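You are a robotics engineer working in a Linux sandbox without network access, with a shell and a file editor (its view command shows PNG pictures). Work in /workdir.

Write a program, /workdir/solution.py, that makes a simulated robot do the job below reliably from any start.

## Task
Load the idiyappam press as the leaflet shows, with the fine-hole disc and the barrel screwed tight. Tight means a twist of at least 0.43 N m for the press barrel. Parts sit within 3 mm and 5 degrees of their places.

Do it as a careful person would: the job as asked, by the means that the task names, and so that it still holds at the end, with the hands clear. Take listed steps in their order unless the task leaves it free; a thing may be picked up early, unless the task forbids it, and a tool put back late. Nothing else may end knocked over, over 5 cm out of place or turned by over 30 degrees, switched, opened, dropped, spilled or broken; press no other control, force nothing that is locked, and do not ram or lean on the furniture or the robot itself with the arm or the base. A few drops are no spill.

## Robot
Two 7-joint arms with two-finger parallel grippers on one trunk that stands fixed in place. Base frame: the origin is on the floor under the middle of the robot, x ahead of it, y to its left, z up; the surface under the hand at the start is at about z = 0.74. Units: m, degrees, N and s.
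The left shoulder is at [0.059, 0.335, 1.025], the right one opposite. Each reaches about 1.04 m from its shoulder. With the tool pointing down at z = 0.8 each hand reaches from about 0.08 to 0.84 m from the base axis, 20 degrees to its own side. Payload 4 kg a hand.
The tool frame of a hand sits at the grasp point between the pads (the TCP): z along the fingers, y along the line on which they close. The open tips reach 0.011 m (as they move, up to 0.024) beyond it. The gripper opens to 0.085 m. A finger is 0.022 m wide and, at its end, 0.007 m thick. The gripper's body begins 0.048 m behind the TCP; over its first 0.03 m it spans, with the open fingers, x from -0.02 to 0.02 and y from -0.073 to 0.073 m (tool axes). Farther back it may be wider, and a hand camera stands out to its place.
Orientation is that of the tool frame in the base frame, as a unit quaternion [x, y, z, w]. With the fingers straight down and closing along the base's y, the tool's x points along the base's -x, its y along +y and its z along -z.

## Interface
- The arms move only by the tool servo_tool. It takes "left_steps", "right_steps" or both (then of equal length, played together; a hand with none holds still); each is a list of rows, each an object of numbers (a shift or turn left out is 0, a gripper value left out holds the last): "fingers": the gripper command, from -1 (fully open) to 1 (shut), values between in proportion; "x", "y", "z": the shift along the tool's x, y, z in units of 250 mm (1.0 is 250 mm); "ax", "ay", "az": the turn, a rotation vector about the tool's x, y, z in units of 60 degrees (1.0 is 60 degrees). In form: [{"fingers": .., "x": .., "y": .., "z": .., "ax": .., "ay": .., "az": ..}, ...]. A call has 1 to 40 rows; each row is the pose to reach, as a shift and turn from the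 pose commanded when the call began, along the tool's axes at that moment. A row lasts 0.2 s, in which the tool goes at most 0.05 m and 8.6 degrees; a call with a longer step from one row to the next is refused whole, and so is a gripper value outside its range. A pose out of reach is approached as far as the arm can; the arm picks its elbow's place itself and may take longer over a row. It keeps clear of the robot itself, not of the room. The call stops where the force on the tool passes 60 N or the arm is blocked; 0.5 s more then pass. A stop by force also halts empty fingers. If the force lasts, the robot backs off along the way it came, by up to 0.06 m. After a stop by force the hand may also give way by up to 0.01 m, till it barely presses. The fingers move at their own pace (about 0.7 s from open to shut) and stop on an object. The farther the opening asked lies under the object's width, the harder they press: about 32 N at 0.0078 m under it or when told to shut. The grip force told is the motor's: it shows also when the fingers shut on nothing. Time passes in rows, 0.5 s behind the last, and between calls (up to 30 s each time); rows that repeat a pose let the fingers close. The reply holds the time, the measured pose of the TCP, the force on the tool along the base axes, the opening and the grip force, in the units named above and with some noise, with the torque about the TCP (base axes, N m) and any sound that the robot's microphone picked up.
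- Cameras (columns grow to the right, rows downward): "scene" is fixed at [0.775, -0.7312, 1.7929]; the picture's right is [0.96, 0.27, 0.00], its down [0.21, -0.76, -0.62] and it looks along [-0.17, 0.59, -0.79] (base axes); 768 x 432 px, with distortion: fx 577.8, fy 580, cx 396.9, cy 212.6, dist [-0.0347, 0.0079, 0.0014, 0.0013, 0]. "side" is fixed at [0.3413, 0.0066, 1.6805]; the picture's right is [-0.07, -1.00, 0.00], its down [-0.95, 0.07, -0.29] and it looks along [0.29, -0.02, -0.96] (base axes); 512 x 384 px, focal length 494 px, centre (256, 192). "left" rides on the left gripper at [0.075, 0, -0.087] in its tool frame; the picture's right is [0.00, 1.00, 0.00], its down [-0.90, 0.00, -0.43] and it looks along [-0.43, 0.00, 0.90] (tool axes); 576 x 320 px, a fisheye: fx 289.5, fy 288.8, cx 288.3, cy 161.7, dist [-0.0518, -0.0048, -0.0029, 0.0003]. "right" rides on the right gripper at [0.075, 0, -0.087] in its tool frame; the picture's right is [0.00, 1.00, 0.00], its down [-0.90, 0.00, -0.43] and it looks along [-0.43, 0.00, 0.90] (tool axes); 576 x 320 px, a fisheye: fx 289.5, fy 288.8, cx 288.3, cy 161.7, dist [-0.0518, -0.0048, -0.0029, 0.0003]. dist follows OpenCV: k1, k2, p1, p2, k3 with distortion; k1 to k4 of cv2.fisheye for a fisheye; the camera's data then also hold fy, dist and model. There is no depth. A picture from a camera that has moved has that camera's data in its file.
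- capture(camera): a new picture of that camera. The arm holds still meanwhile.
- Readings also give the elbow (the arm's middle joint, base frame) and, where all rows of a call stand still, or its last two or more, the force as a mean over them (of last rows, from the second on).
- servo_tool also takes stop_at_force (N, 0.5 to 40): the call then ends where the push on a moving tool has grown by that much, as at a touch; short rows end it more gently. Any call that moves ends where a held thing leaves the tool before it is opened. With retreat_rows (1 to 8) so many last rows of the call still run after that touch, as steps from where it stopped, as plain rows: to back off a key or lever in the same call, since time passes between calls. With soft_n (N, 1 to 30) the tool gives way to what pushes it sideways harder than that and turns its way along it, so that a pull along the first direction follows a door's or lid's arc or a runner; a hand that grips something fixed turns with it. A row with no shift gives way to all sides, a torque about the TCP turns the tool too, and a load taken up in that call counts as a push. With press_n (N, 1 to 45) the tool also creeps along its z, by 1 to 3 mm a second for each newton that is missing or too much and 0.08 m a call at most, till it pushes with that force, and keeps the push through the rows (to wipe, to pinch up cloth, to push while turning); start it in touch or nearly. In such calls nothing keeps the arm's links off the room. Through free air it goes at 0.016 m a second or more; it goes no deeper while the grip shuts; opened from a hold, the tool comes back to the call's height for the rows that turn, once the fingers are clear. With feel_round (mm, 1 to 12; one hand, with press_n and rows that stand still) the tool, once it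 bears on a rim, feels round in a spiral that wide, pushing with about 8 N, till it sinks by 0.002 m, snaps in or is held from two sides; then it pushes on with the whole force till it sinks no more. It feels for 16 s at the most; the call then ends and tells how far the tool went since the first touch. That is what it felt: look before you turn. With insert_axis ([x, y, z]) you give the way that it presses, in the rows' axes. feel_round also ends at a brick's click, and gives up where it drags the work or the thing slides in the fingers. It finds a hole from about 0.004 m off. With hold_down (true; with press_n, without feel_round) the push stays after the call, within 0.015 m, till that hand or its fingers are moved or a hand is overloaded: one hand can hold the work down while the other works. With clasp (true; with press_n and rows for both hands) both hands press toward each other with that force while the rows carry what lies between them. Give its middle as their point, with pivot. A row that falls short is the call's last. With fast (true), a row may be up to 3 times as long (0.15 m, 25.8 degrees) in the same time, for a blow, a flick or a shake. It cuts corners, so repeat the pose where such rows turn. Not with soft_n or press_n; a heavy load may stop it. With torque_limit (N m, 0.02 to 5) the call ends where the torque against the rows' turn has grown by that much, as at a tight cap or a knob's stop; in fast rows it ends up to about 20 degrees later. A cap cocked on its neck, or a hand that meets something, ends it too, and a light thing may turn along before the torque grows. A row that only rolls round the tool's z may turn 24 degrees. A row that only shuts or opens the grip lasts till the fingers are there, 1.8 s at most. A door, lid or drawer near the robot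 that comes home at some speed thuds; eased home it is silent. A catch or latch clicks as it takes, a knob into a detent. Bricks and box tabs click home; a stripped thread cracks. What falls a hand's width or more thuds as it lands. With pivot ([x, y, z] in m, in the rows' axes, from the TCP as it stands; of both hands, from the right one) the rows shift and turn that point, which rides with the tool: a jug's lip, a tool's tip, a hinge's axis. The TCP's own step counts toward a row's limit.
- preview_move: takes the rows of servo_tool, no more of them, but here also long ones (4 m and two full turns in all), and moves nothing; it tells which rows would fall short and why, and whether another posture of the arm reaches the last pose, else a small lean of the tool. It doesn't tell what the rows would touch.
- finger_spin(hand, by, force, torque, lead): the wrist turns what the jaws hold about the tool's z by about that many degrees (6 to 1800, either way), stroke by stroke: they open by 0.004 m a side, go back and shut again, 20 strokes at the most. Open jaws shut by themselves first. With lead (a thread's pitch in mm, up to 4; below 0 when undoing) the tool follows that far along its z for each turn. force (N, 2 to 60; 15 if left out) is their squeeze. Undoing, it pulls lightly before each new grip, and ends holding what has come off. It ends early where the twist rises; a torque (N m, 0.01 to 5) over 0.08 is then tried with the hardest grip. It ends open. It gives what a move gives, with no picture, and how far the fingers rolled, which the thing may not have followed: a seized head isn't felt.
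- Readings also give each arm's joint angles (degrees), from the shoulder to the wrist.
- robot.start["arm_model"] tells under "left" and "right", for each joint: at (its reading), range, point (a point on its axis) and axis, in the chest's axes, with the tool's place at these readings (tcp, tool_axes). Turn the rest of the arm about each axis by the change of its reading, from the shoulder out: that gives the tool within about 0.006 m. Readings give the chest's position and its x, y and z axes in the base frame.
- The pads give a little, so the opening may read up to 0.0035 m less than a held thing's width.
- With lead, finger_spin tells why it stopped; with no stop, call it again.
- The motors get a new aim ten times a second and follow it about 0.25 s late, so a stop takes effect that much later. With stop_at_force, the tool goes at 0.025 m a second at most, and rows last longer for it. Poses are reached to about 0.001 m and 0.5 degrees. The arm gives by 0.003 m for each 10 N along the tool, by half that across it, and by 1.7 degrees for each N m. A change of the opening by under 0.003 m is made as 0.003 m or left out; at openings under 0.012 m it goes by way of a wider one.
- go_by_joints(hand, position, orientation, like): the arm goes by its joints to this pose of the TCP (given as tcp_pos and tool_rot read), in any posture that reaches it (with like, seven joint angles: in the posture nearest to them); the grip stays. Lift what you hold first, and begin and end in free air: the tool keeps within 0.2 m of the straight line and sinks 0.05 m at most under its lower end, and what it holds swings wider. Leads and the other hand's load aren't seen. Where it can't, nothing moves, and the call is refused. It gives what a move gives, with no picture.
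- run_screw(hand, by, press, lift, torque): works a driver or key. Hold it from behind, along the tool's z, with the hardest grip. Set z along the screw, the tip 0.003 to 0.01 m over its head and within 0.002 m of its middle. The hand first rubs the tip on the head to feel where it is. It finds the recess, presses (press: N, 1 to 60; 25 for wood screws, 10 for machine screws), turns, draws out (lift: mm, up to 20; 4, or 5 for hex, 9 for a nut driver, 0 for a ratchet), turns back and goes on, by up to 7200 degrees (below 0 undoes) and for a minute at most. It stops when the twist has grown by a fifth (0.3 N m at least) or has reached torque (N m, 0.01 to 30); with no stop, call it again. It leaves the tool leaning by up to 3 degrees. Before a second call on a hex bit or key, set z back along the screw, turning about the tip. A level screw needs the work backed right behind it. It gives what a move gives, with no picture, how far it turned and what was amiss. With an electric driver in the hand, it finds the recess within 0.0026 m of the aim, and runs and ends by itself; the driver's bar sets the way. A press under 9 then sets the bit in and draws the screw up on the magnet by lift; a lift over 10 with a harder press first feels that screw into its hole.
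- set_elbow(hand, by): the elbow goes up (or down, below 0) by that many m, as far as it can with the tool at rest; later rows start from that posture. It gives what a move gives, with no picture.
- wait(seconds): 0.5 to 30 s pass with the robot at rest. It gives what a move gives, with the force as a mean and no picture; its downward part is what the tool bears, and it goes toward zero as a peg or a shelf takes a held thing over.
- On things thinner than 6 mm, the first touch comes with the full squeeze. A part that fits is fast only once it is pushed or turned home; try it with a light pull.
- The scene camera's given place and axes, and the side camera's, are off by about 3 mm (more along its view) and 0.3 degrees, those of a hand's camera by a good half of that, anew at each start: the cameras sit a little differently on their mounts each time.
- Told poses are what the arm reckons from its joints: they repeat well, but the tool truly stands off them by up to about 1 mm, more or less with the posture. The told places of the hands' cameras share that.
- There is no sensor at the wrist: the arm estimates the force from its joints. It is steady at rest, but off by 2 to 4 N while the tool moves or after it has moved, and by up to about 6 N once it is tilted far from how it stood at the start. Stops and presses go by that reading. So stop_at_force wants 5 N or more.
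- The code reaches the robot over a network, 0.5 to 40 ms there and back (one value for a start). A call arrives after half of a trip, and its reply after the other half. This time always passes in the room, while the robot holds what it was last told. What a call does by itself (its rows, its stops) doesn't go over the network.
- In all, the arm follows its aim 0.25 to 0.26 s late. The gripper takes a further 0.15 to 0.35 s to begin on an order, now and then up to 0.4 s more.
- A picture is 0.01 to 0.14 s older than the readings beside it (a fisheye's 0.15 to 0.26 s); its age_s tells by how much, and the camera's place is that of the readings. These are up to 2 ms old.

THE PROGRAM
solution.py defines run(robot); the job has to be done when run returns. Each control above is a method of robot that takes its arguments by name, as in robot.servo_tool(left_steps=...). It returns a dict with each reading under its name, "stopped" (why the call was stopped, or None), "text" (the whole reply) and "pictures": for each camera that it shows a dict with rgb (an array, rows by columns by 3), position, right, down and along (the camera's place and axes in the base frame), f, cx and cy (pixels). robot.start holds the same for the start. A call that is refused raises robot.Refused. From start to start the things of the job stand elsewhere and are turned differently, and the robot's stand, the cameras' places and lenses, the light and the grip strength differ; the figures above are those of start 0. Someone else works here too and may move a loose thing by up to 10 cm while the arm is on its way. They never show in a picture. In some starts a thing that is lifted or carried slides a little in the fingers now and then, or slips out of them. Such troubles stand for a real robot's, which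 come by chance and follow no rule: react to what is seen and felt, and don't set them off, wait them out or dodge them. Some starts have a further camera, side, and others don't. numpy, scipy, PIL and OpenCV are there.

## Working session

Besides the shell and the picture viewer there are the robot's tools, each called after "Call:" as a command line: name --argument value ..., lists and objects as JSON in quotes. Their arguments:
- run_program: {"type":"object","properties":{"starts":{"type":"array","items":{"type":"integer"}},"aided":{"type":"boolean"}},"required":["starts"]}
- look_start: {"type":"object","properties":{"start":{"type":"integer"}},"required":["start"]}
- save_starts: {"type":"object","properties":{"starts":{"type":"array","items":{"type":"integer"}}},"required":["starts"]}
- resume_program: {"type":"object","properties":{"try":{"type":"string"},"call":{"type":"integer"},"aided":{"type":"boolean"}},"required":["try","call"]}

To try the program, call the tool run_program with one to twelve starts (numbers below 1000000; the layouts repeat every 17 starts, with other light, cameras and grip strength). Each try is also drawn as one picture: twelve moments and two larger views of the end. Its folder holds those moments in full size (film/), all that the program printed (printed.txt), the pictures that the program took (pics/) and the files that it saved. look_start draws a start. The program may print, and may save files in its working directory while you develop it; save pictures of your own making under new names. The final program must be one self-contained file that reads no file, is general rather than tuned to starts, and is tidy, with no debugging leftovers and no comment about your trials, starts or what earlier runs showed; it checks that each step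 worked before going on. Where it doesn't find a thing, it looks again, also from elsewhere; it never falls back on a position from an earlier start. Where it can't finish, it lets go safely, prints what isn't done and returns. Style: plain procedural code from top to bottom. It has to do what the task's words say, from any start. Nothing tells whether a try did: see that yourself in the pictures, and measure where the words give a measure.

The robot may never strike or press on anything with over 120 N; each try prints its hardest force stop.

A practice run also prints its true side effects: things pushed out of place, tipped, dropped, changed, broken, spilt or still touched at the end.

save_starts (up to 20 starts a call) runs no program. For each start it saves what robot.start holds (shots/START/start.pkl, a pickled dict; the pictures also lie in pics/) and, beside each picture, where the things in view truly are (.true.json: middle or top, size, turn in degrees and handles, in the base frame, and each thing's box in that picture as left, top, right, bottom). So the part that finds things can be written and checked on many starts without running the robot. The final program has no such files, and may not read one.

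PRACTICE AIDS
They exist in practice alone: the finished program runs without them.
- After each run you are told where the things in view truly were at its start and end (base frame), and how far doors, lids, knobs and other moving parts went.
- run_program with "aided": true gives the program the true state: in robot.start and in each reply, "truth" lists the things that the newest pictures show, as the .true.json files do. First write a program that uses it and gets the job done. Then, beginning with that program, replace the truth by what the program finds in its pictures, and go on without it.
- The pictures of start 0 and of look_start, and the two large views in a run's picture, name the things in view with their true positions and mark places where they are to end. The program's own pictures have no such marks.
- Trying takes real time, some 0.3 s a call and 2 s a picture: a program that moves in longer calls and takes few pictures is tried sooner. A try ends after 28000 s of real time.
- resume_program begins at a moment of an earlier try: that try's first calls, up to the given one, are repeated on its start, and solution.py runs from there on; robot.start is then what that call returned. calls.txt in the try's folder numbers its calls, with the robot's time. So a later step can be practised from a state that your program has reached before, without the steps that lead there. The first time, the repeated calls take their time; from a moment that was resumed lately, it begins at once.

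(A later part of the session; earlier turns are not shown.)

Call:
run_program --starts '[154,159,160,161,162,163,164,165,166,167,168,169]' --aided true

```text
start 154: the program ran to its end; ended at 604 s after 466 calls; force stops 0; side effects: none; picture: runs/052_start154/film.png
truly, at the start (base frame, m): press ring middle [0.598, -0.039, 0.751], turned -112.0 degrees; fine-hole disc middle [0.551, 0.213, 0.757], turned -95.0 degrees; dough roll middle [0.561, -0.189, 0.77], turned -102.0 degrees; press plunger middle [0.65, -0.248, 0.795], turned -102.0 degrees; press barrel middle [0.656, 0.203, 0.791], turned -95.0 degrees; slot disc middle [0.545, 0.143, 0.757], turned -95.0 degrees; blue tray middle [0.606, 0.208, 0.748], turned -95.0 degrees; green tray middle [0.606, -0.239, 0.745], turned -102.0 degrees; star disc middle [0.557, 0.282, 0.757], turned -95.0 degrees; leaflet middle [0.856, -0.051, 0.873], turned -91.0 degrees
truly, at the end (base frame, m): press ring middle [0.46, -0.01, 0.751], turned 113.0 degrees; fine-hole disc middle [0.459, -0.01, 0.745], turned 174.0 degrees; dough roll middle [0.46, -0.008, 0.772], turned -101.0 degrees; press plunger middle [0.46, -0.011, 0.849], turned -60.0 degrees; press barrel middle [0.46, -0.01, 0.794], turned 119.0 degrees; star disc middle [0.545, 0.284, 0.757], turned -95.0 degrees; slot disc middle [0.533, 0.145, 0.757], turned -95.0 degrees; blue tray middle [0.594, 0.209, 0.748], turned -95.0 degrees; green tray middle [0.606, -0.239, 0.745], turned -102.0 degrees
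  30.6 call 18 hunt right ring from pick<set_ring
!46 r shift_held<carry<set_ring stopped in row 4 (right hand): the held thing left the tool; the comma []
LOST 12 ring gap 0.041 {'centre': [0.491, 0.014, 0.751], 'tilt': 0}
  46.4 call 36 put_down right ring from set_ring
!126 l shift_held<carry<bring_over<insert stopped in row 4 (left hand): the held thing left the tool; the comman []
LOST 35 disc gap 0.0436 {'centre': [0.516, 0.21, 0.755], 'tilt': 7}
 125.9 call 105 put_down left disc from load<load_disc
 129.2 call 107 hunt left disc from load<load_disc
 150.0 call 124 hunt left disc from pick<load<load_disc
 170.0 call 141 hunt left disc from pick<load<load_disc
 182.7 call 154 pinch_up_disc left from close_on<pick<load<load_disc
 193.0 call 160 put_down left disc from pick<load<load_disc
!197 l shift_held<carry<put_down<pick stopped in row 3 (left hand): the held thing left the tool; the comman []
LOST 51 disc gap 0.0436 {'centre': [0.45, 0.22, 0.741], 'tilt': 0}
 199.9 call 168 hunt left disc from pick<load<load_disc
 209.0 call 179 pinch_up_disc left from close_on<pick<load<load_disc
TWIST 0.8
The press is loaded.
END 604 s, 466 calls, 119 pictures

start 159: the program ran to its end; ended at 512 s after 390 calls; force stops 0; side effects: none; picture: runs/052_start159/film.png
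truly, at the start (base frame, m): press ring middle [0.711, -0.038, 0.751], turned -109.0 degrees; fine-hole disc middle [0.649, 0.216, 0.757], turned -105.0 degrees; dough roll middle [0.668, -0.18, 0.77], turned -93.0 degrees; press plunger middle [0.765, -0.226, 0.795], turned -93.0 degrees; press barrel middle [0.751, 0.189, 0.791], turned -105.0 degrees; slot disc middle [0.631, 0.149, 0.757], turned -105.0 degrees; star disc middle [0.668, 0.284, 0.757], turned -105.0 degrees; blue tray middle [0.703, 0.202, 0.748], turned -105.0 degrees; green tray middle [0.72, -0.223, 0.745], turned -93.0 degrees
truly, at the end (base frame, m): press ring middle [0.456, -0.007, 0.751], turned 112.0 degrees; fine-hole disc middle [0.456, -0.008, 0.745], turned 84.0 degrees; dough roll middle [0.455, -0.007, 0.772], turned -93.0 degrees; press plunger middle [0.455, -0.008, 0.849], turned -60.0 degrees; press barrel middle [0.456, -0.007, 0.794], turned 118.0 degrees; star disc middle [0.668, 0.284, 0.757], turned -105.0 degrees; slot disc middle [0.631, 0.149, 0.757], turned -105.0 degrees; blue tray middle [0.703, 0.202, 0.748], turned -105.0 degrees; green tray middle [0.72, -0.223, 0.745], turned -93.0 degrees
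TWIST 0.78
The press is loaded.
END 512 s, 390 calls, 101 pictures

start 160: the program ran to its end; ended at 574 s after 434 calls; force stops 0; side effects: none; picture: runs/052_start160/film.png
truly, at the start (base frame, m): press ring middle [0.577, -0.037, 0.751], turned -115.0 degrees; fine-hole disc middle [0.556, 0.187, 0.757], turned -87.0 degrees; dough roll middle [0.564, -0.188, 0.77], turned -100.0 degrees; press plunger middle [0.656, -0.244, 0.795], turned -100.0 degrees; press barrel middle [0.66, 0.192, 0.791], turned -87.0 degrees; slot disc middle [0.559, 0.117, 0.757], turned -87.0 degrees; star disc middle [0.552, 0.257, 0.757], turned -87.0 degrees; blue tray middle [0.61, 0.19, 0.748], turned -87.0 degrees; green tray middle [0.612, -0.237, 0.745], turned -100.0 degrees
truly, at the end (base frame, m): press ring middle [0.461, -0.006, 0.751], turned 115.0 degrees; fine-hole disc middle [0.46, -0.006, 0.745], turned 173.0 degrees; dough roll middle [0.461, -0.006, 0.772], turned -97.0 degrees; press plunger middle [0.461, -0.006, 0.849], turned -53.0 degrees; press barrel middle [0.461, -0.006, 0.794], turned 128.0 degrees; star disc middle [0.552, 0.257, 0.757], turned -87.0 degrees; green tray middle [0.612, -0.237, 0.745], turned -100.0 degrees; blue tray middle [0.611, 0.19, 0.748], turned -87.0 degrees; slot disc middle [0.559, 0.117, 0.757], turned -87.0 degrees
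TWIST 0.88
HELD 83 plunger False [ 0.573  -0.0669  0.8153] err [-0.   0.1 -1.7] foot err [ 0.4 -0.1] yaw err -0.5 tilt 0.5/0 m 0.88 off [-0.7  0.1 45.2]
 464.0 call 340 put_down right plunger from load<load_plunger
 478.7 call 354 hunt right plunger from load<load_plunger
HELD 94 plunger False [ 0.6531 -0.0866  0.7857] err [ 1.1 -5.6 -5.3] foot err [ 1.5 -9.7] yaw err 1.5 tilt 4.7/1 m 0.93 off [-3.9  0.8 63.3]
 500.0 call 371 put_down right plunger from load<load_plunger
 511.6 call 381 hunt right plunger from load<load_plunger
The press is loaded.
END 574 s, 434 calls, 118 pictures

start 161: the program ran to its end; ended at 485 s after 363 calls; force stops 0; side effects: none; picture: runs/052_start161/film.png
truly, at the start (base frame, m): press ring middle [0.66, -0.072, 0.751], turned -95.0 degrees; fine-hole disc middle [0.59, 0.14, 0.757], turned -97.0 degrees; dough roll middle [0.603, -0.249, 0.77], turned -91.0 degrees; press plunger middle [0.702, -0.29, 0.795], turned -91.0 degrees; press barrel middle [0.694, 0.128, 0.791], turned -97.0 degrees; green tray middle [0.657, -0.29, 0.745], turned -91.0 degrees; star disc middle [0.598, 0.21, 0.757], turned -97.0 degrees; slot disc middle [0.581, 0.071, 0.757], turned -97.0 degrees; blue tray middle [0.644, 0.134, 0.748], turned -97.0 degrees
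truly, at the end (base frame, m): press ring middle [0.456, -0.005, 0.751], turned 136.0 degrees; fine-hole disc middle [0.456, -0.005, 0.745], turned 174.0 degrees; dough roll middle [0.455, -0.006, 0.772], turned -93.0 degrees; press plunger middle [0.456, -0.004, 0.849], turned -50.0 degrees; press barrel middle [0.456, -0.005, 0.794], turned 129.0 degrees; star disc middle [0.598, 0.21, 0.757], turned -97.0 degrees; green tray middle [0.657, -0.29, 0.745], turned -91.0 degrees; slot disc middle [0.582, 0.071, 0.757], turned -97.0 degrees; blue tray middle [0.644, 0.134, 0.748], turned -97.0 degrees
TWIST 1.06
The press is loaded.
END 485 s, 363 calls, 92 pictures

start 162: the program ran to its end; ended at 558 s after 409 calls; force stops 0; side effects: none; picture: runs/052_start162/film.png
truly, at the start (base frame, m): press ring middle [0.652, 0.045, 0.751], turned -77.0 degrees; fine-hole disc middle [0.608, 0.253, 0.757], turned -86.0 degrees; dough roll middle [0.612, -0.15, 0.77], turned -102.0 degrees; press plunger middle [0.702, -0.209, 0.795], turned -102.0 degrees; press barrel middle [0.712, 0.261, 0.791], turned -86.0 degrees; slot disc middle [0.613, 0.183, 0.757], turned -86.0 degrees; star disc middle [0.602, 0.323, 0.757], turned -86.0 degrees; blue tray middle [0.662, 0.257, 0.748], turned -86.0 degrees; green tray middle [0.658, -0.2, 0.745], turned -102.0 degrees
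truly, at the end (base frame, m): press ring middle [0.468, -0.009, 0.751], turned 147.0 degrees; fine-hole disc middle [0.468, -0.01, 0.745], turned 159.0 degrees; dough roll middle [0.468, -0.008, 0.772], turned -111.0 degrees; press plunger middle [0.468, -0.009, 0.849], turned -58.0 degrees; press barrel middle [0.468, -0.009, 0.794], turned 121.0 degrees; star disc middle [0.602, 0.323, 0.757], turned -86.0 degrees; slot disc middle [0.613, 0.183, 0.757], turned -86.0 degrees; blue tray middle [0.662, 0.257, 0.748], turned -86.0 degrees; green tray middle [0.658, -0.2, 0.745], turned -102.0 degrees
TWIST 0.89
LOST 65 dough gap 0.0347 {'centre': [0.584, -0.224, 0.77], 'tilt': 0}
 445.8 call 303 hunt right dough from pick<load<load_dough
The press is loaded.
END 558 s, 409 calls, 97 pictures

start 163: the program ran to its end; ended at 502 s after 380 calls; force stops 0; side effects: none; picture: runs/052_start163/film.png
truly, at the start (base frame, m): press ring middle [0.696, -0.036, 0.751], turned -85.0 degrees; fine-hole disc middle [0.658, 0.185, 0.757], turned -83.0 degrees; dough roll middle [0.667, -0.196, 0.77], turned -91.0 degrees; press plunger middle [0.767, -0.237, 0.795], turned -91.0 degrees; press barrel middle [0.762, 0.198, 0.791], turned -83.0 degrees; green tray middle [0.722, -0.236, 0.745], turned -91.0 degrees; slot disc middle [0.666, 0.115, 0.757], turned -83.0 degrees; star disc middle [0.649, 0.254, 0.757], turned -83.0 degrees; blue tray middle [0.712, 0.191, 0.748], turned -83.0 degrees
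truly, at the end (base frame, m): press ring middle [0.453, 0.002, 0.751], turned 135.0 degrees; fine-hole disc middle [0.452, 0.002, 0.745], turned 157.0 degrees; dough roll middle [0.452, 0.003, 0.772], turned -93.0 degrees; press plunger middle [0.453, 0.002, 0.849], turned -63.0 degrees; press barrel middle [0.453, 0.002, 0.794], turned 116.0 degrees; star disc middle [0.649, 0.254, 0.757], turned -83.0 degrees; slot disc middle [0.666, 0.115, 0.757], turned -83.0 degrees; green tray middle [0.722, -0.236, 0.745], turned -91.0 degrees; blue tray middle [0.712, 0.191, 0.748], turned -83.0 degrees
TWIST 0.84
The press is loaded.
END 502 s, 380 calls, 97 pictures

start 164: the program ran to its end; ended at 616 s after 440 calls; force stops 0; side effects: none; picture: runs/052_start164/film.png
truly, at the start (base frame, m): press ring middle [0.661, -0.079, 0.751], turned -104.0 degrees; fine-hole disc middle [0.6, 0.117, 0.757], turned -77.0 degrees; dough roll middle [0.607, -0.247, 0.77], turned -89.0 degrees; press plunger middle [0.708, -0.285, 0.795], turned -89.0 degrees; press barrel middle [0.702, 0.141, 0.791], turned -77.0 degrees; star disc middle [0.584, 0.185, 0.757], turned -77.0 degrees; slot disc middle [0.616, 0.049, 0.757], turned -77.0 degrees; blue tray middle [0.653, 0.129, 0.748], turned -77.0 degrees; green tray middle [0.663, -0.286, 0.745], turned -89.0 degrees
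truly, at the end (base frame, m): press ring middle [0.457, -0.007, 0.751], turned 115.0 degrees; fine-hole disc middle [0.457, -0.006, 0.745], turned 161.0 degrees; dough roll middle [0.456, -0.006, 0.772], turned -94.0 degrees; press plunger middle [0.457, -0.007, 0.849], turned -63.0 degrees; press barrel middle [0.457, -0.007, 0.794], turned 116.0 degrees; star disc middle [0.584, 0.185, 0.757], turned -77.0 degrees; green tray middle [0.663, -0.286, 0.745], turned -89.0 degrees; blue tray middle [0.654, 0.129, 0.748], turned -77.0 degrees; slot disc middle [0.616, 0.049, 0.757], turned -77.0 degrees
TWIST 0.59
TWIST 0.71
 494.7 call 324 hunt right dough from pick<load<load_dough
The press is loaded.
END 616 s, 440 calls, 98 pictures

start 165: the program ran to its end; ended at 264 s after 230 calls; force stops 0; side effects: none; picture: runs/052_start165/film.png
truly, at the start (base frame, m): press ring middle [0.665, -0.065, 0.751], turned -92.0 degrees; fine-hole disc middle [0.602, 0.174, 0.757], turned -103.0 degrees; dough roll middle [0.582, -0.245, 0.77], turned -74.0 degrees; press plunger middle [0.689, -0.255, 0.795], turned -74.0 degrees; press barrel middle [0.705, 0.151, 0.791], turned -103.0 degrees; slot disc middle [0.587, 0.106, 0.757], turned -103.0 degrees; star disc middle [0.618, 0.243, 0.757], turned -103.0 degrees; blue tray middle [0.656, 0.162, 0.748], turned -103.0 degrees; green tray middle [0.646, -0.268, 0.745], turned -74.0 degrees
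truly, at the end (base frame, m): press ring middle [0.45, 0.0, 0.751], turned -92.0 degrees; fine-hole disc middle [0.508, 0.155, 0.741], turned -77.0 degrees; dough roll middle [0.582, -0.245, 0.77], turned -74.0 degrees; press plunger middle [0.689, -0.255, 0.795], turned -74.0 degrees; press barrel middle [0.705, 0.151, 0.791], turned -103.0 degrees; star disc middle [0.618, 0.243, 0.757], turned -103.0 degrees; green tray middle [0.646, -0.268, 0.745], turned -74.0 degrees; slot disc middle [0.587, 0.106, 0.757], turned -103.0 degrees; blue tray middle [0.656, 0.162, 0.748], turned -103.0 degrees
!102 l shift_held<carry<bring_over<insert stopped in row 4 (left hand): the held thing left the tool; the comman []
LOST 29 disc gap 0.0443 {'centre': [0.508, 0.155, 0.741], 'tilt': 0}
 102.3 call 87 put_down left disc from load<load_disc
 105.7 call 89 hunt left disc from load<load_disc
 116.0 call 100 pinch_up_disc left from close_on<pick<load<load_disc
 124.5 call 105 hunt left disc from pick<load<load_disc
 136.1 call 118 pinch_up_disc left from close_on<pick<load<load_disc
 143.9 call 123 hunt left disc from pick<load<load_disc
 153.8 call 134 pinch_up_disc left from close_on<pick<load<load_disc
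 162.4 call 139 hunt left disc from pick<load<load_disc
 173.3 call 151 pinch_up_disc left from close_on<pick<load<load_disc
 181.5 call 156 hunt left disc from pick<load<load_disc
 191.9 call 168 pinch_up_disc left from close_on<pick<load<load_disc
 200.3 call 173 hunt left disc from pick<load<load_disc
 211.1 call 185 pinch_up_disc left from close_on<pick<load<load_disc
 219.5 call 190 hunt left disc from pick<load<load_disc
 229.3 call 201 pinch_up_disc left from close_on<pick<load<load_disc
 238.6 call 207 hunt left disc from pick<load<load_disc
 248.7 call 218 pinch_up_disc left from close_on<pick<load<load_disc
 257.0 call 223 hunt left disc from pick<load<load_disc
Stopped: the disc cannot be picked up. Not done: laying the fine-hole disc in the ring; setting the barrel in the ring; screwing the barrel tight; putting in the dough; resting the plunger on the dough.
END 264 s, 230 calls, 64 pictures

start 166: the program ran to its end; ended at 499 s after 368 calls; force stops 0; side effects: none; picture: runs/052_start166/film.png
truly, at the start (base frame, m): press ring middle [0.633, -0.03, 0.751], turned -75.0 degrees; fine-hole disc middle [0.604, 0.21, 0.757], turned -94.0 degrees; dough roll middle [0.607, -0.187, 0.77], turned -99.0 degrees; press plunger middle [0.699, -0.243, 0.795], turned -99.0 degrees; press barrel middle [0.709, 0.201, 0.791], turned -94.0 degrees; green tray middle [0.655, -0.235, 0.745], turned -99.0 degrees; star disc middle [0.61, 0.279, 0.757], turned -94.0 degrees; slot disc middle [0.599, 0.14, 0.757], turned -94.0 degrees; blue tray middle [0.659, 0.205, 0.748], turned -94.0 degrees
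truly, at the end (base frame, m): press ring middle [0.447, -0.004, 0.751], turned 156.0 degrees; fine-hole disc middle [0.448, -0.004, 0.745], turned 168.0 degrees; dough roll middle [0.447, -0.002, 0.772], turned -95.0 degrees; press plunger middle [0.447, -0.003, 0.849], turned -54.0 degrees; press barrel middle [0.447, -0.004, 0.794], turned 125.0 degrees; star disc middle [0.61, 0.279, 0.757], turned -94.0 degrees; slot disc middle [0.599, 0.14, 0.757], turned -94.0 degrees; green tray middle [0.655, -0.235, 0.745], turned -99.0 degrees; blue tray middle [0.659, 0.205, 0.748], turned -94.0 degrees
TWIST 0.97
The press is loaded.
END 499 s, 368 calls, 93 pictures

start 167: the program ran to its end; ended at 515 s after 376 calls; force stops 0; side effects: none; picture: runs/052_start167/film.png
truly, at the start (base frame, m): press ring middle [0.694, 0.087, 0.751], turned -105.0 degrees; fine-hole disc middle [0.645, 0.326, 0.757], turned -97.0 degrees; dough roll middle [0.65, -0.096, 0.77], turned -81.0 degrees; press plunger middle [0.756, -0.12, 0.795], turned -81.0 degrees; press barrel middle [0.749, 0.312, 0.791], turned -97.0 degrees; star disc middle [0.654, 0.395, 0.757], turned -97.0 degrees; slot disc middle [0.636, 0.256, 0.757], turned -97.0 degrees; blue tray middle [0.7, 0.319, 0.748], turned -97.0 degrees; green tray middle [0.711, -0.127, 0.745], turned -81.0 degrees
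truly, at the end (base frame, m): press ring middle [0.455, -0.009, 0.751], turned 116.0 degrees; fine-hole disc middle [0.455, -0.01, 0.745], turned 81.0 degrees; dough roll middle [0.454, -0.008, 0.772], turned -77.0 degrees; press plunger middle [0.455, -0.009, 0.849], turned -61.0 degrees; press barrel middle [0.455, -0.009, 0.794], turned 118.0 degrees; slot disc middle [0.636, 0.256, 0.757], turned -97.0 degrees; star disc middle [0.654, 0.395, 0.757], turned -97.0 degrees; blue tray middle [0.7, 0.319, 0.748], turned -97.0 degrees; green tray middle [0.711, -0.127, 0.745], turned -81.0 degrees
TWIST 0.74
The press is loaded.
END 515 s, 376 calls, 94 pictures

start 168: the program ran to its end; ended at 518 s after 391 calls; force stops 0; side effects: none; picture: runs/052_start168/film.png
truly, at the start (base frame, m): press ring middle [0.684, 0.081, 0.751], turned -100.0 degrees; fine-hole disc middle [0.645, 0.327, 0.757], turned -95.0 degrees; dough roll middle [0.642, -0.075, 0.77], turned -87.0 degrees; press plunger middle [0.744, -0.109, 0.795], turned -87.0 degrees; press barrel middle [0.749, 0.318, 0.791], turned -95.0 degrees; green tray middle [0.699, -0.112, 0.745], turned -87.0 degrees; slot disc middle [0.639, 0.257, 0.757], turned -95.0 degrees; star disc middle [0.651, 0.396, 0.757], turned -95.0 degrees; blue tray middle [0.699, 0.322, 0.748], turned -95.0 degrees
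truly, at the end (base frame, m): press ring middle [0.461, -0.002, 0.751], turned 111.0 degrees; fine-hole disc middle [0.46, -0.002, 0.745], turned 159.0 degrees; dough roll middle [0.46, -0.001, 0.772], turned -88.0 degrees; press plunger middle [0.461, -0.002, 0.849], turned -61.0 degrees; press barrel middle [0.461, -0.002, 0.794], turned 118.0 degrees; slot disc middle [0.639, 0.257, 0.757], turned -95.0 degrees; star disc middle [0.651, 0.396, 0.757], turned -95.0 degrees; blue tray middle [0.699, 0.322, 0.748], turned -95.0 degrees; green tray middle [0.699, -0.112, 0.745], turned -87.0 degrees
  29.1 call 18 hunt left ring from pick<set_ring
TWIST 0.83
The press is loaded.
END 518 s, 391 calls, 99 pictures

start 169: the program ran to its end; ended at 599 s after 423 calls; force stops 0; side effects: none; picture: runs/052_start169/film.png
truly, at the start (base frame, m): press ring middle [0.568, 0.012, 0.751], turned -83.0 degrees; fine-hole disc middle [0.552, 0.23, 0.757], turned -87.0 degrees; dough roll middle [0.564, -0.139, 0.77], turned -93.0 degrees; press plunger middle [0.662, -0.185, 0.795], turned -93.0 degrees; press barrel middle [0.657, 0.236, 0.791], turned -87.0 degrees; slot disc middle [0.556, 0.161, 0.757], turned -87.0 degrees; star disc middle [0.549, 0.3, 0.757], turned -87.0 degrees; blue tray middle [0.607, 0.233, 0.748], turned -87.0 degrees; green tray middle [0.617, -0.183, 0.745], turned -93.0 degrees; leaflet middle [0.854, 0.029, 0.873], turned -92.0 degrees
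truly, at the end (base frame, m): press ring middle [0.455, -0.002, 0.751], turned 153.0 degrees; fine-hole disc middle [0.455, -0.003, 0.745], turned 178.0 degrees; dough roll middle [0.455, -0.003, 0.772], turned -93.0 degrees; press plunger middle [0.455, -0.002, 0.849], turned -48.0 degrees; press barrel middle [0.455, -0.002, 0.794], turned 132.0 degrees; star disc middle [0.549, 0.3, 0.757], turned -87.0 degrees; slot disc middle [0.556, 0.161, 0.757], turned -87.0 degrees; blue tray middle [0.607, 0.233, 0.748], turned -87.0 degrees; green tray middle [0.617, -0.183, 0.745], turned -93.0 degrees
TWIST 0.6
TWIST 0.94
The press is loaded.
END 599 s, 423 calls, 93 pictures
```

```bash
cd /workdir/runs/052_start165; awk '/LOST 29/{f=1} f' full.txt | cut -c1-260 | head -90
```

```text
LOST 29 disc gap 0.0443 {'centre': [0.508, 0.155, 0.741], 'tilt': 0}
 102.3 call 87 put_down left disc from load<load_disc
   104.1 L fingers<release<put_down<load [0.5109 0.1542 0.7873] [66.7 -0.  -0.2] err [0.1 0.  0. ] [0. 0. 0.] gap 0.0652 0.0 F [0.3, 1.5, -0.1] Mz 0.04 E [0.32 0.23 1.34] [23 42  2 98 -3 40 94]   
   105.7 L release<put_down<load<load_disc [0.5109 0.1542 0.8323] [66.7 -0.  -0.2] err [-0.2 -0.4  0. ] [0. 0. 0.] gap 0.0652 0.0 F [-1.0, 0.2, -0.8] Mz -0.2 E [0.3  0.24 1.36] [22 38  2 96 -2 46 94]   
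 105.7 call 89 hunt left disc from load<load_disc
   106.8 L travel<hunt<load<load_disc [0.5109 0.1542 0.885 ] [66.7  0.   0. ] err [-0.8 -0.1 -0.2] [ 0.  -0.  -0.2] gap 0.0652 0.2 F [0.0, 2.0, -0.8] Mz -0.06 E [0.27 0.25 1.38] [22 33  2 93 -1 54 93]   
   109.1 L travel<hunt<load<load_disc [0.5309 0.1242 0.97  ] [10.  0.  0.] err [0.  0.3 0.1] [-0.  -0.   0.3] gap 0.0652 0.0 F [0.7, 0.3, -0.3] Mz -0.09 E [0.27 0.27 1.38] [ 16  32 -12  78   7  71 141]   
PIC 30 call 92 hunt<load<load_disc
   110.5 L travel<hunt<load<load_disc [0.4909 0.2142 1.    ] [10.  0.  0.] err [-0.2 -0.6  0.1] [0.1 0.1 0.2] gap 0.0652 0.0 F [-0.1, 0.4, -2.2] Mz 0.0 E [0.21 0.32 1.42] [  6  22 -13  89   5  70 150]   
PIC 31 call 94 hunt<load<load_disc
SEEN 31 disc 0.14 [0.5079 0.1554 0.7383] err [-0.1  0.4 -2.7] foot err [-0.2  0.3] yaw err 0.0 tilt 7.8/0 m 1.00 hunt<load<load_disc
   112.6 L travel<view<find<pick [0.5309 0.1817 0.885 ] [48.8  0.   0. ] err [-0.7 -0.  -0.3] [-0.2 -0.1  0.3] gap 0.0706 0.1 F [1.0, 0.4, -0.4] Mz 0.1 E [0.29 0.27 1.37] [ 16  34  -2  91   2  56 112]   
PIC 32 call 96 view<find<pick<load
SEEN 32 disc 0.015 [0.5083 0.1553 0.7378] err [ 0.3  0.3 -3.2] foot err [0.3 0.2] yaw err 0.0 tilt 7.8/0 m 1.00 find<pick<load<load_disc
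   113.7 L travel<pick<load<load_disc [0.5123 0.1598 0.885 ] [48.8  0.   0. ] err [-0.1 -0.1  0.1] [-0.2 -0.1  0.2] gap 0.0706 0.1 F [0.9, 1.6, 0.3] Mz 0.08 E [0.28 0.26 1.38] [ 19  33  -3  93   2  54 109]   
   115.0 L travel<pick<load<load_disc [0.5123 0.1598 0.7751] [48.8  0.   0. ] err [-1.   0.1 -0.5] [-0.2 -0.1  0.2] gap 0.0706 0.1 F [0.7, 0.3, 0.9] Mz -0.05 E [0.33 0.24 1.33] [ 20  43  -2  98   2  38 109]   
PIC 33 call 99 pick<load<load_disc
SEEN 33 disc 0.008 [0.5087 0.155  0.7413] err [0.7 0.  0.3] foot err [0.7 0. ] yaw err 0.0 tilt 1.5/0 m 1.00 pick<load<load_disc
   116.0 L pick<load<load_disc [0.5087 0.155  0.773 ] [48.8  0.   0. ] err [-0.3 -0.1  0.3] [-0.2 -0.1  0.2] gap 0.0706 0.1 F [1.1, 0.4, 0.9] Mz -0.17 E [0.33 0.24 1.33] [ 20  43  -2  99   2  38 108]   
 116.0 call 100 pinch_up_disc left from close_on<pick<load<load_disc
   117.5 L fingers<pinch_up_disc<close_on<pick [0.5087 0.155  0.773 ] [48.8  0.   0. ] err [-0.3 -0.1  0.3] [-0.2 -0.1  0.2] gap 0.0565 0.0 F [1.2, 0.4, 0.9] Mz -0.18 E [0.33 0.24 1.33] [ 20  43  -2  99   2  38 108]   
   119.5 L touch_down<pinch_up_disc<close_on<pick [0.5087 0.155  0.757 ] [48.8  0.   0. ] err [-0.1 -0.1 13.5] [-0.3  0.2  0.1] gap 0.0565 0.6 F [0.5, -0.3, 1.5] Mz -0.09 E [0.33 0.24 1.33] [ 20  44  -2  99   2  37 108] {'stop_at_force': 5} STOP stopped in row
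   121.2 L touch_down<pinch_up_disc<close_on<pick [0.5087 0.155  0.757 ] [48.8  0.   0. ] err [ 0.2 -0.1 13.4] [-0.1  0.5 -0.2] gap 0.0565 0.0 F [0.4, 0.3, 0.9] Mz -0.03 E [0.33 0.24 1.33] [ 20  44  -2  99   2  36 108] {'stop_at_force': 5} STOP stopped in row 
   122.9 L fingers<release<pick<load [0.5089 0.1549 0.7704] [48.8  0.5 -0.2] err [-0.2  0.  -0.7] [ 0.  -0.3  0.4] gap 0.0706 0.1 F [1.4, -0.2, 0.2] Mz 0.03 E [0.33 0.23 1.33] [ 20  44  -2  99   2  37 108]   
   124.5 L release<pick<load<load_disc [0.5089 0.1549 0.8154] [48.8  0.5 -0.2] err [-0.3  0.4 -0.4] [ 0.  -0.1  0.3] gap 0.0706 0.1 F [1.5, 1.2, -0.3] Mz -0.17 E [0.31 0.25 1.35] [ 20  39  -2  98   2  43 108]   
 124.5 call 105 hunt left disc from pick<load<load_disc
   125.6 L travel<hunt<pick<load [0.5089 0.1549 0.885 ] [48.8  0.   0. ] err [ 0.2 -0.1 -0.5] [ 0.  -0.4  0.2] gap 0.0706 0.2 F [1.1, 0.9, -0.5] Mz -0.13 E [0.28 0.26 1.38] [ 19  33  -4  93   2  55 108]   
   127.3 L travel<hunt<pick<load [0.5287 0.125  0.97  ] [10.  0.  0.] err [ 2.  -0.2 -1. ] [ 0.1 -0.2  0.2] gap 0.0706 0.0 F [-0.4, -0.4, -0.4] Mz 0.02 E [0.28 0.27 1.38] [ 16  32 -13  78   7  71 141]   
   128.2 L travel<hunt<pick<load [0.5287 0.125  0.97  ] [10.  0.  0.] err [-0.7 -0.9  0.1] [ 0.1 -0.2  0.2] gap 0.0706 0.0 F [0.2, 0.3, -0.6] Mz -0.02 E [0.27 0.27 1.38] [ 16  32 -13  78   7  71 140]   
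PIC 34 call 109 hunt<pick<load<load_disc
   129.7 L travel<hunt<pick<load [0.4887 0.215  1.    ] [10.  0.  0.] err [-0.8 -0.9 -0.2] [ 0.1 -0.2  0.2] gap 0.0706 0.1 F [1.2, -1.3, 0.2] Mz -0.1 E [0.21 0.32 1.42] [  6  22 -14  89   5  70 150]   
PIC 35 call 111 hunt<pick<load<load_disc
SEEN 35 disc 0.14 [0.507  0.1553 0.7439] err [-1.   0.3  2.9] foot err [-1.1  0.2] yaw err 0.0 tilt 10.9/0 m 1.00 hunt<pick<load<load_disc
   131.8 L travel<view<find<pick [0.531  0.1809 0.885 ] [46.8  0.   0. ] err [-0.9 -0.4 -0.3] [ 0.1 -0.2 -0.2] gap 0.0706 0.0 F [1.9, 0.9, 0.5] Mz -0.09 E [0.29 0.27 1.37] [ 15  34  -3  91   2  55 114]   
PIC 36 call 113 view<find<pick<load
SEEN 36 disc 0.015 [0.508  0.1552 0.7406] err [ 0.   0.2 -0.4] foot err [-0.1  0. ] yaw err 0.0 tilt 10.9/0 m 1.00 find<pick<load<load_disc
   132.8 L travel<pick<load<load_disc [0.5122 0.1596 0.885 ] [46.8  0.   0. ] err [-1.2 -0.4 -0.6] [-0.  -0.2 -0.2] gap 0.0706 0.1 F [1.5, 0.7, 0.0] Mz -0.01 E [0.28 0.26 1.38] [ 18  33  -4  93   2  54 111]   
   134.1 L travel<pick<load<load_disc [0.5122 0.1596 0.7792] [46.8  0.   0. ] err [-1.7 -0.4 -0.1] [-0.  -0.2 -0.2] gap 0.0706 0.1 F [0.5, 0.6, -0.3] Mz -0.04 E [0.33 0.25 1.33] [ 18  43  -4  98   4  39 109]   
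   135.1 L travel<pick<load<load_disc [0.5122 0.1596 0.7792] [46.8  0.   0. ] err [0.1 0.3 0.5] [ 0.1 -0.2 -0.2] gap 0.0706 0.1 F [0.2, 0.0, -0.4] Mz -0.03 E [0.33 0.25 1.33] [ 18  43  -4  98   4  39 110]   
PIC 37 call 117 pick<load<load_disc
SEEN 37 disc 0.008 [0.5085 0.1551 0.7403] err [ 0.5  0.1 -0.7] foot err [0.6 0.1] yaw err 0.0 tilt 1.2/0 m 1.00 pick<load<load_disc
   136.1 L pick<load<load_disc [0.5085 0.1551 0.7718] [46.8  0.   0. ] err [0.1 0.2 0.1] [-0.   0.2  0.2] gap 0.0706 0.0 F [-0.8, -0.3, -0.8] Mz 0.0 E [0.34 0.24 1.33] [ 19  44  -3  99   4  38 108]   
 136.1 call 118 pinch_up_disc left from close_on<pick<load<load_disc
   137.6 L fingers<pinch_up_disc<close_on<pick [0.5085 0.1551 0.7718] [46.8  0.   0. ] err [0.1 0.2 0.1] [-0.   0.2  0.2] gap 0.0565 0.1 F [-0.8, -0.2, -0.7] Mz -0.01 E [0.34 0.24 1.33] [ 19  44  -3  99   4  38 108]   
   139.4 L touch_down<pinch_up_disc<close_on<pick [0.5085 0.1551 0.757 ] [46.8  0.   0. ] err [ 1.  -0.2 13. ] [-0.   0.4  0. ] gap 0.0565 0.1 F [-1.1, 0.2, -0.1] Mz -0.03 E [0.34 0.24 1.33] [ 20  44  -2  99   3  37 110] {'stop_at_force': 5} STOP stopped in ro
   140.9 L touch_down<pinch_up_disc<close_on<pick [0.5085 0.1551 0.757 ] [46.8  0.   0. ] err [ 0.8  0.2 13.1] [-0.1  0.2 -0.2] gap 0.0565 0.4 F [-0.8, -0.3, 0.3] Mz -0.17 E [0.34 0.24 1.33] [ 19  44  -3  99   3  37 110] {'stop_at_force': 5} STOP stopped in ro
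   142.4 L fingers<release<pick<load [0.5093 0.1553 0.7701] [46.7  0.2 -0.2] err [ 0.1 -0.1 -0.1] [ 0.  -0.3  0.5] gap 0.0706 0.0 F [-0.5, 0.3, -0.9] Mz -0.15 E [0.34 0.24 1.33] [ 20  44  -2  98   3  38 110]   
   143.9 L release<pick<load<load_disc [0.5093 0.1553 0.8151] [46.7  0.2 -0.2] err [-0.6 -0.3  0.2] [ 0.  -0.3  0.5] gap 0.0706 0.0 F [0.5, 0.4, -0.8] Mz -0.06 E [0.31 0.25 1.35] [ 19  39  -3  97   3  44 109]   
 143.9 call 123 hunt left disc from pick<load<load_disc
   145.1 L travel<hunt<pick<load [0.5093 0.1553 0.885 ] [46.7  0.   0. ] err [-0.7 -0.9  0.1] [-0.  -0.1  0.2] gap 0.0706 0.1 F [0.7, 0.5, -1.9] Mz -0.07 E [0.28 0.26 1.38] [ 19  33  -4  93   3  54 109]   
   146.8 L travel<hunt<pick<load [0.5285 0.1251 0.97  ] [10.  0.  0.] err [ 1.  -1.1  0. ] [-0.1 -0.7  0.3] gap 0.0706 0.1 F [-0.8, 0.5, 0.3] Mz -0.14 E [0.28 0.28 1.38] [ 16  32 -13  78   7  72 141]   
PIC 38 call 126 hunt<pick<load<load_disc
   148.2 L travel<hunt<pick<load [0.4885 0.2151 1.    ] [10.  0.  0.] err [-0.2 -1.3  0.6] [-0.  -0.6  0.2] gap 0.0706 0.0 F [0.5, 0.7, -0.6] Mz 0.0 E [0.22 0.32 1.42] [  5  22 -14  88   6  71 150]   
PIC 39 call 128 hunt<pick<load<load_disc
SEEN 39 disc 0.14 [0.5071 0.155  0.7437] err [-0.9 -0.   2.7] foot err [-1.  -0.1] yaw err 0.0 tilt 10.6/0 m 1.00 hunt<pick<load<load_disc
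   150.4 L travel<view<find<pick [0.5324 0.1792 0.885 ] [43.7  0.   0. ] err [-0.5 -0.5 -0.5] [ 0.3 -0.4  0.2] gap 0.0706 0.0 F [0.5, 0.5, 1.2] Mz 0.09 E [0.29 0.27 1.37] [ 15  35  -4  90   3  56 116]   
PIC 40 call 130 view<find<pick<load
SEEN 40 disc 0.015 [0.5084 0.1549 0.7407] err [ 0.4 -0.1 -0.3] foot err [ 0.2 -0.2] yaw err 0.0 tilt 10.6/0 m 1.00 find<pick<load<load_disc
   151.4 L travel<pick<load<load_disc [0.5127 0.159  0.885 ] [43.7  0.   0. ] err [ 0.3 -0.9  0.9] [ 0.3 -0.4  0.1] gap 0.0706 0.1 F [0.3, 0.9, -0.6] Mz -0.09 E [0.28 0.27 1.38] [ 18  33  -5  92   3  55 113]   
   152.7 L travel<pick<load<load_disc [0.5127 0.159  0.7792] [43.7  0.   0. ] err [-0.7 -0.  -0.4] [ 0.2 -0.4  0.2] gap 0.0706 0.1 F [0.3, 0.3, -0.1] Mz 0.05 E [0.33 0.24 1.33] [ 19  43  -3  98   3  40 113]   
PIC 41 call 133 pick<load<load_disc
SEEN 41 disc 0.008 [0.5085 0.1551 0.7401] err [ 0.5  0.1 -0.9] foot err [0.5 0.1] yaw err 0.0 tilt 1.2/0 m 1.00 pick<load<load_disc
   153.8 L pick<load<load_disc [0.5085 0.1551 0.7716] [43.7  0.   0. ] err [-1.   0.4  0.4] [ 0.2 -0.4  0.2] gap 0.0706 0.1 F [0.4, 0.0, 0.3] Mz -0.17 E [0.34 0.24 1.33] [ 19  44  -3  98   3  38 112]   
 153.8 call 134 pinch_up_disc left from close_on<pick<load<load_disc
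   155.3 L fingers<pinch_up_disc<close_on<pick [0.5085 0.1551 0.7716] [43.7  0.   0. ] err [-1.   0.4  0.4] [ 0.2 -0.4  0.2] gap 0.0565 0.0 F [0.3, 0.0, 0.1] Mz -0.17 E [0.34 0.24 1.33] [ 19  44  -3  98   3  38 112]   
   157.3 L touch_down<pinch_up_disc<close_on<pick [0.5085 0.1551 0.757 ] [43.7  0.   0. ] err [-0.1 -0.5 13. ] [0.2 0.1 0. ] gap 0.0565 0.1 F [-0.9, 0.9, 1.5] Mz -0.08 E [0.34 0.24 1.33] [ 20  44  -3  99   3  37 112] {'stop_at_force': 5} STOP stopped in row 7 
   159.1 L touch_down<pinch_up_disc<close_on<pick [0.5085 0.1551 0.757 ] [43.7  0.   0. ] err [ 0.3 -0.7 13.1] [0.1 0.  0.3] gap 0.0569 0.0 F [-1.6, -0.3, 1.7] Mz -0.1 E [0.34 0.24 1.33] [ 20  44  -3  99   4  38 112] {'stop_at_force': 5} STOP stopped in row 7 
   160.9 L fingers<release<pick<load [0.5088 0.1544 0.7701] [43.8  0.   0.3] err [-0.4  0.9 -0.8] [-0.1 -0.5  0.3] gap 0.0709 0.1 F [0.8, -0.8, -0.6] Mz -0.16 E [0.34 0.24 1.33] [ 20  44  -3  98   4  38 112]   
   162.4 L release<pick<load<load_disc [0.5088 0.1544 0.8151] [43.8  0.   0.3] err [ 0.   0.3 -0.8] [-0.1 -0.5  0.3] gap 0.0709 0.0 F [-1.1, 0.3, -1.6] Mz -0.19 E [0.32 0.25 1.35] [ 19  40  -4  96   4  45 112]   
 162.4 call 139 hunt left disc from pick<load<load_disc
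   163.5 L travel<hunt<pick<load [0.5088 0.1544 0.885 ] [43.8  0.   0. ] err [ 0.5  0.5 -0.4] [-0.1 -0.4  0.1] gap 0.0709 0.0 F [0.6, 0.2, -0.2] Mz -0.07 E [0.28 0.26 1.38] [ 18  33  -5  92   3  55 112]   
   165.2 L travel<hunt<pick<load [0.5285 0.1251 0.97  ] [10.  0.  0.] err [ 1.3  0.1 -0.6] [-0.1 -0.6 -0. ] gap 0.0709 0.0 F [-0.2, 0.4, -0.7] Mz -0.02 E [0.28 0.28 1.38] [ 15  32 -13  78   7  71 141]   
PIC 42 call 142 hunt<pick<load<load_disc
   166.7 L travel<hunt<pick<load [0.4885 0.2151 1.    ] [10.  0.  0.] err [ 1.   0.8 -0.5] [ 0.1 -0.5 -0. ] gap 0.0709 0.1 F [1.4, 0.7, -1.1] Mz -0.1 E [0.22 0.32 1.42] [  5  22 -14  89   5  70 150]   
PIC 43 call 144 hunt<pick<load<load_disc
SEEN 43 disc 0.14 [0.5069 0.1552 0.7441] err [-1.1  0.2  3.1] foot err [-1.2  0.1] yaw err 0.0 tilt 11.2/0 m 1.00 hunt<pick<load<load_disc
   168.9 L travel<view<find<pick [0.532  0.1797 0.885 ] [44.4  0.   0. ] err [ 0.5 -0.1 -1.7] [ 0.  -0.6 -0. ] gap 0.0709 0.1 F [0.6, 1.2, 0.1] Mz 0.06 E [0.29 0.27 1.37] [ 15  35  -4  90   2  56 116]   
   169.8 L travel<view<find<pick [0.532  0.1797 0.885 ] [44.4  0.   0. ] err [-0.5  0.3  0.5] [-0.1 -0.1  0.2] gap 0.0709 0.1 F [0.3, 0.8, 0.2] Mz -0.05 E [0.29 0.27 1.37] [ 15  34  -4  90   3  56 116]   
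PIC 44 call 147 view<find<pick<load
SEEN 44 disc 0.015 [0.5083 0.155  0.7407] err [ 0.3 -0.  -0.3] foot err [ 0.2 -0.2] yaw err 0.0 tilt 11.2/0 m 1.00 find<pick<load<load_disc
   170.9 L travel<pick<load<load_disc [0.5126 0.1592 0.885 ] [44.4  0.   0. ] err [-0.2  0.8  0.5] [-0.1 -0.1  0.2] gap 0.0709 0.0 F [1.3, -0.7, -0.1] Mz -0.1 E [0.28 0.26 1.38] [ 18  33  -4  93   3  55 112]   
   172.2 L travel<pick<load<load_disc [0.5126 0.1592 0.7794] [44.4  0.   0. ] err [0.1 0.5 0.3] [-0.1  0.2  0.2] gap 0.0709 0.0 F [0.7, 0.3, 0.3] Mz -0.03 E [0.33 0.25 1.33] [ 18  43  -4  98   5  39 111]   
PIC 45 call 150 pick<load<load_disc
SEEN 45 disc 0.008 [0.5086 0.1552 0.7405] err [ 0.6  0.2 -0.5] foot err [0.6 0.2] yaw err 0.0 tilt 1.1/0 m 1.00 pick<load<load_disc
   173.3 L pick<load<load_disc [0.5086 0.1552 0.772 ] [44.4  0.   0. ] err [0.  0.3 1.1] [-0.1  0.2  0.2] gap 0.0709 0.0 F [0.3, 0.7, 0.1] Mz 0.04 E [0.34 0.24 1.33] [ 19  44  -4  99   5  38 110]   
 173.3 call 151 pinch_up_disc left from close_on<pick<load<load_disc
   174.8 L fingers<pinch_up_disc<close_on<pick [0.5086 0.1552 0.772 ] [44.4  0.   0. ] err [-0.1  0.3  1.1] [-0.1  0.2  0.2] gap 0.0569 0.0 F [0.2, 0.7, 0.2] Mz 0.06 E [0.34 0.24 1.33] [ 19  44  -4  99   5  38 110]   
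   176.8 L touch_down<pinch_up_disc<close_on<pick [0.5086 0.1552 0.757 ] [44.4  0.   0. ] err [ 0.3  0.2 13.2] [-0.1  0.4  0. ] gap 0.0569 0.1 F [0.5, 1.3, 0.3] Mz 0.13 E [0.34 0.24 1.33] [ 18  44  -4  99   5  37 110] {'stop_at_force': 5} STOP stopped in row 7
   178.4 L touch_down<pinch_up_disc<close_on<pick [0.5086 0.1552 0.757 ] [44.4  0.   0. ] err [ 0.2  0.6 13.1] [-0.2  0.4 -0.3] gap 0.0569 0.1 F [0.5, 1.0, 0.7] Mz 0.07 E [0.34 0.25 1.33] [ 18  44  -4  99   5  37 110] {'stop_at_force': 5} STOP stopped in row 6
   179.9 L fingers<release<pick<load [0.5088 0.1558 0.7701] [44.2  0.4 -0.3] err [ 0.   0.  -0.1] [ 0.  -0.4  0.4] gap 0.0709 0.1 F [1.0, 1.0, -0.7] Mz 0.08 E [0.34 0.24 1.33] [ 18  44  -4  99   5  38 110]   
```

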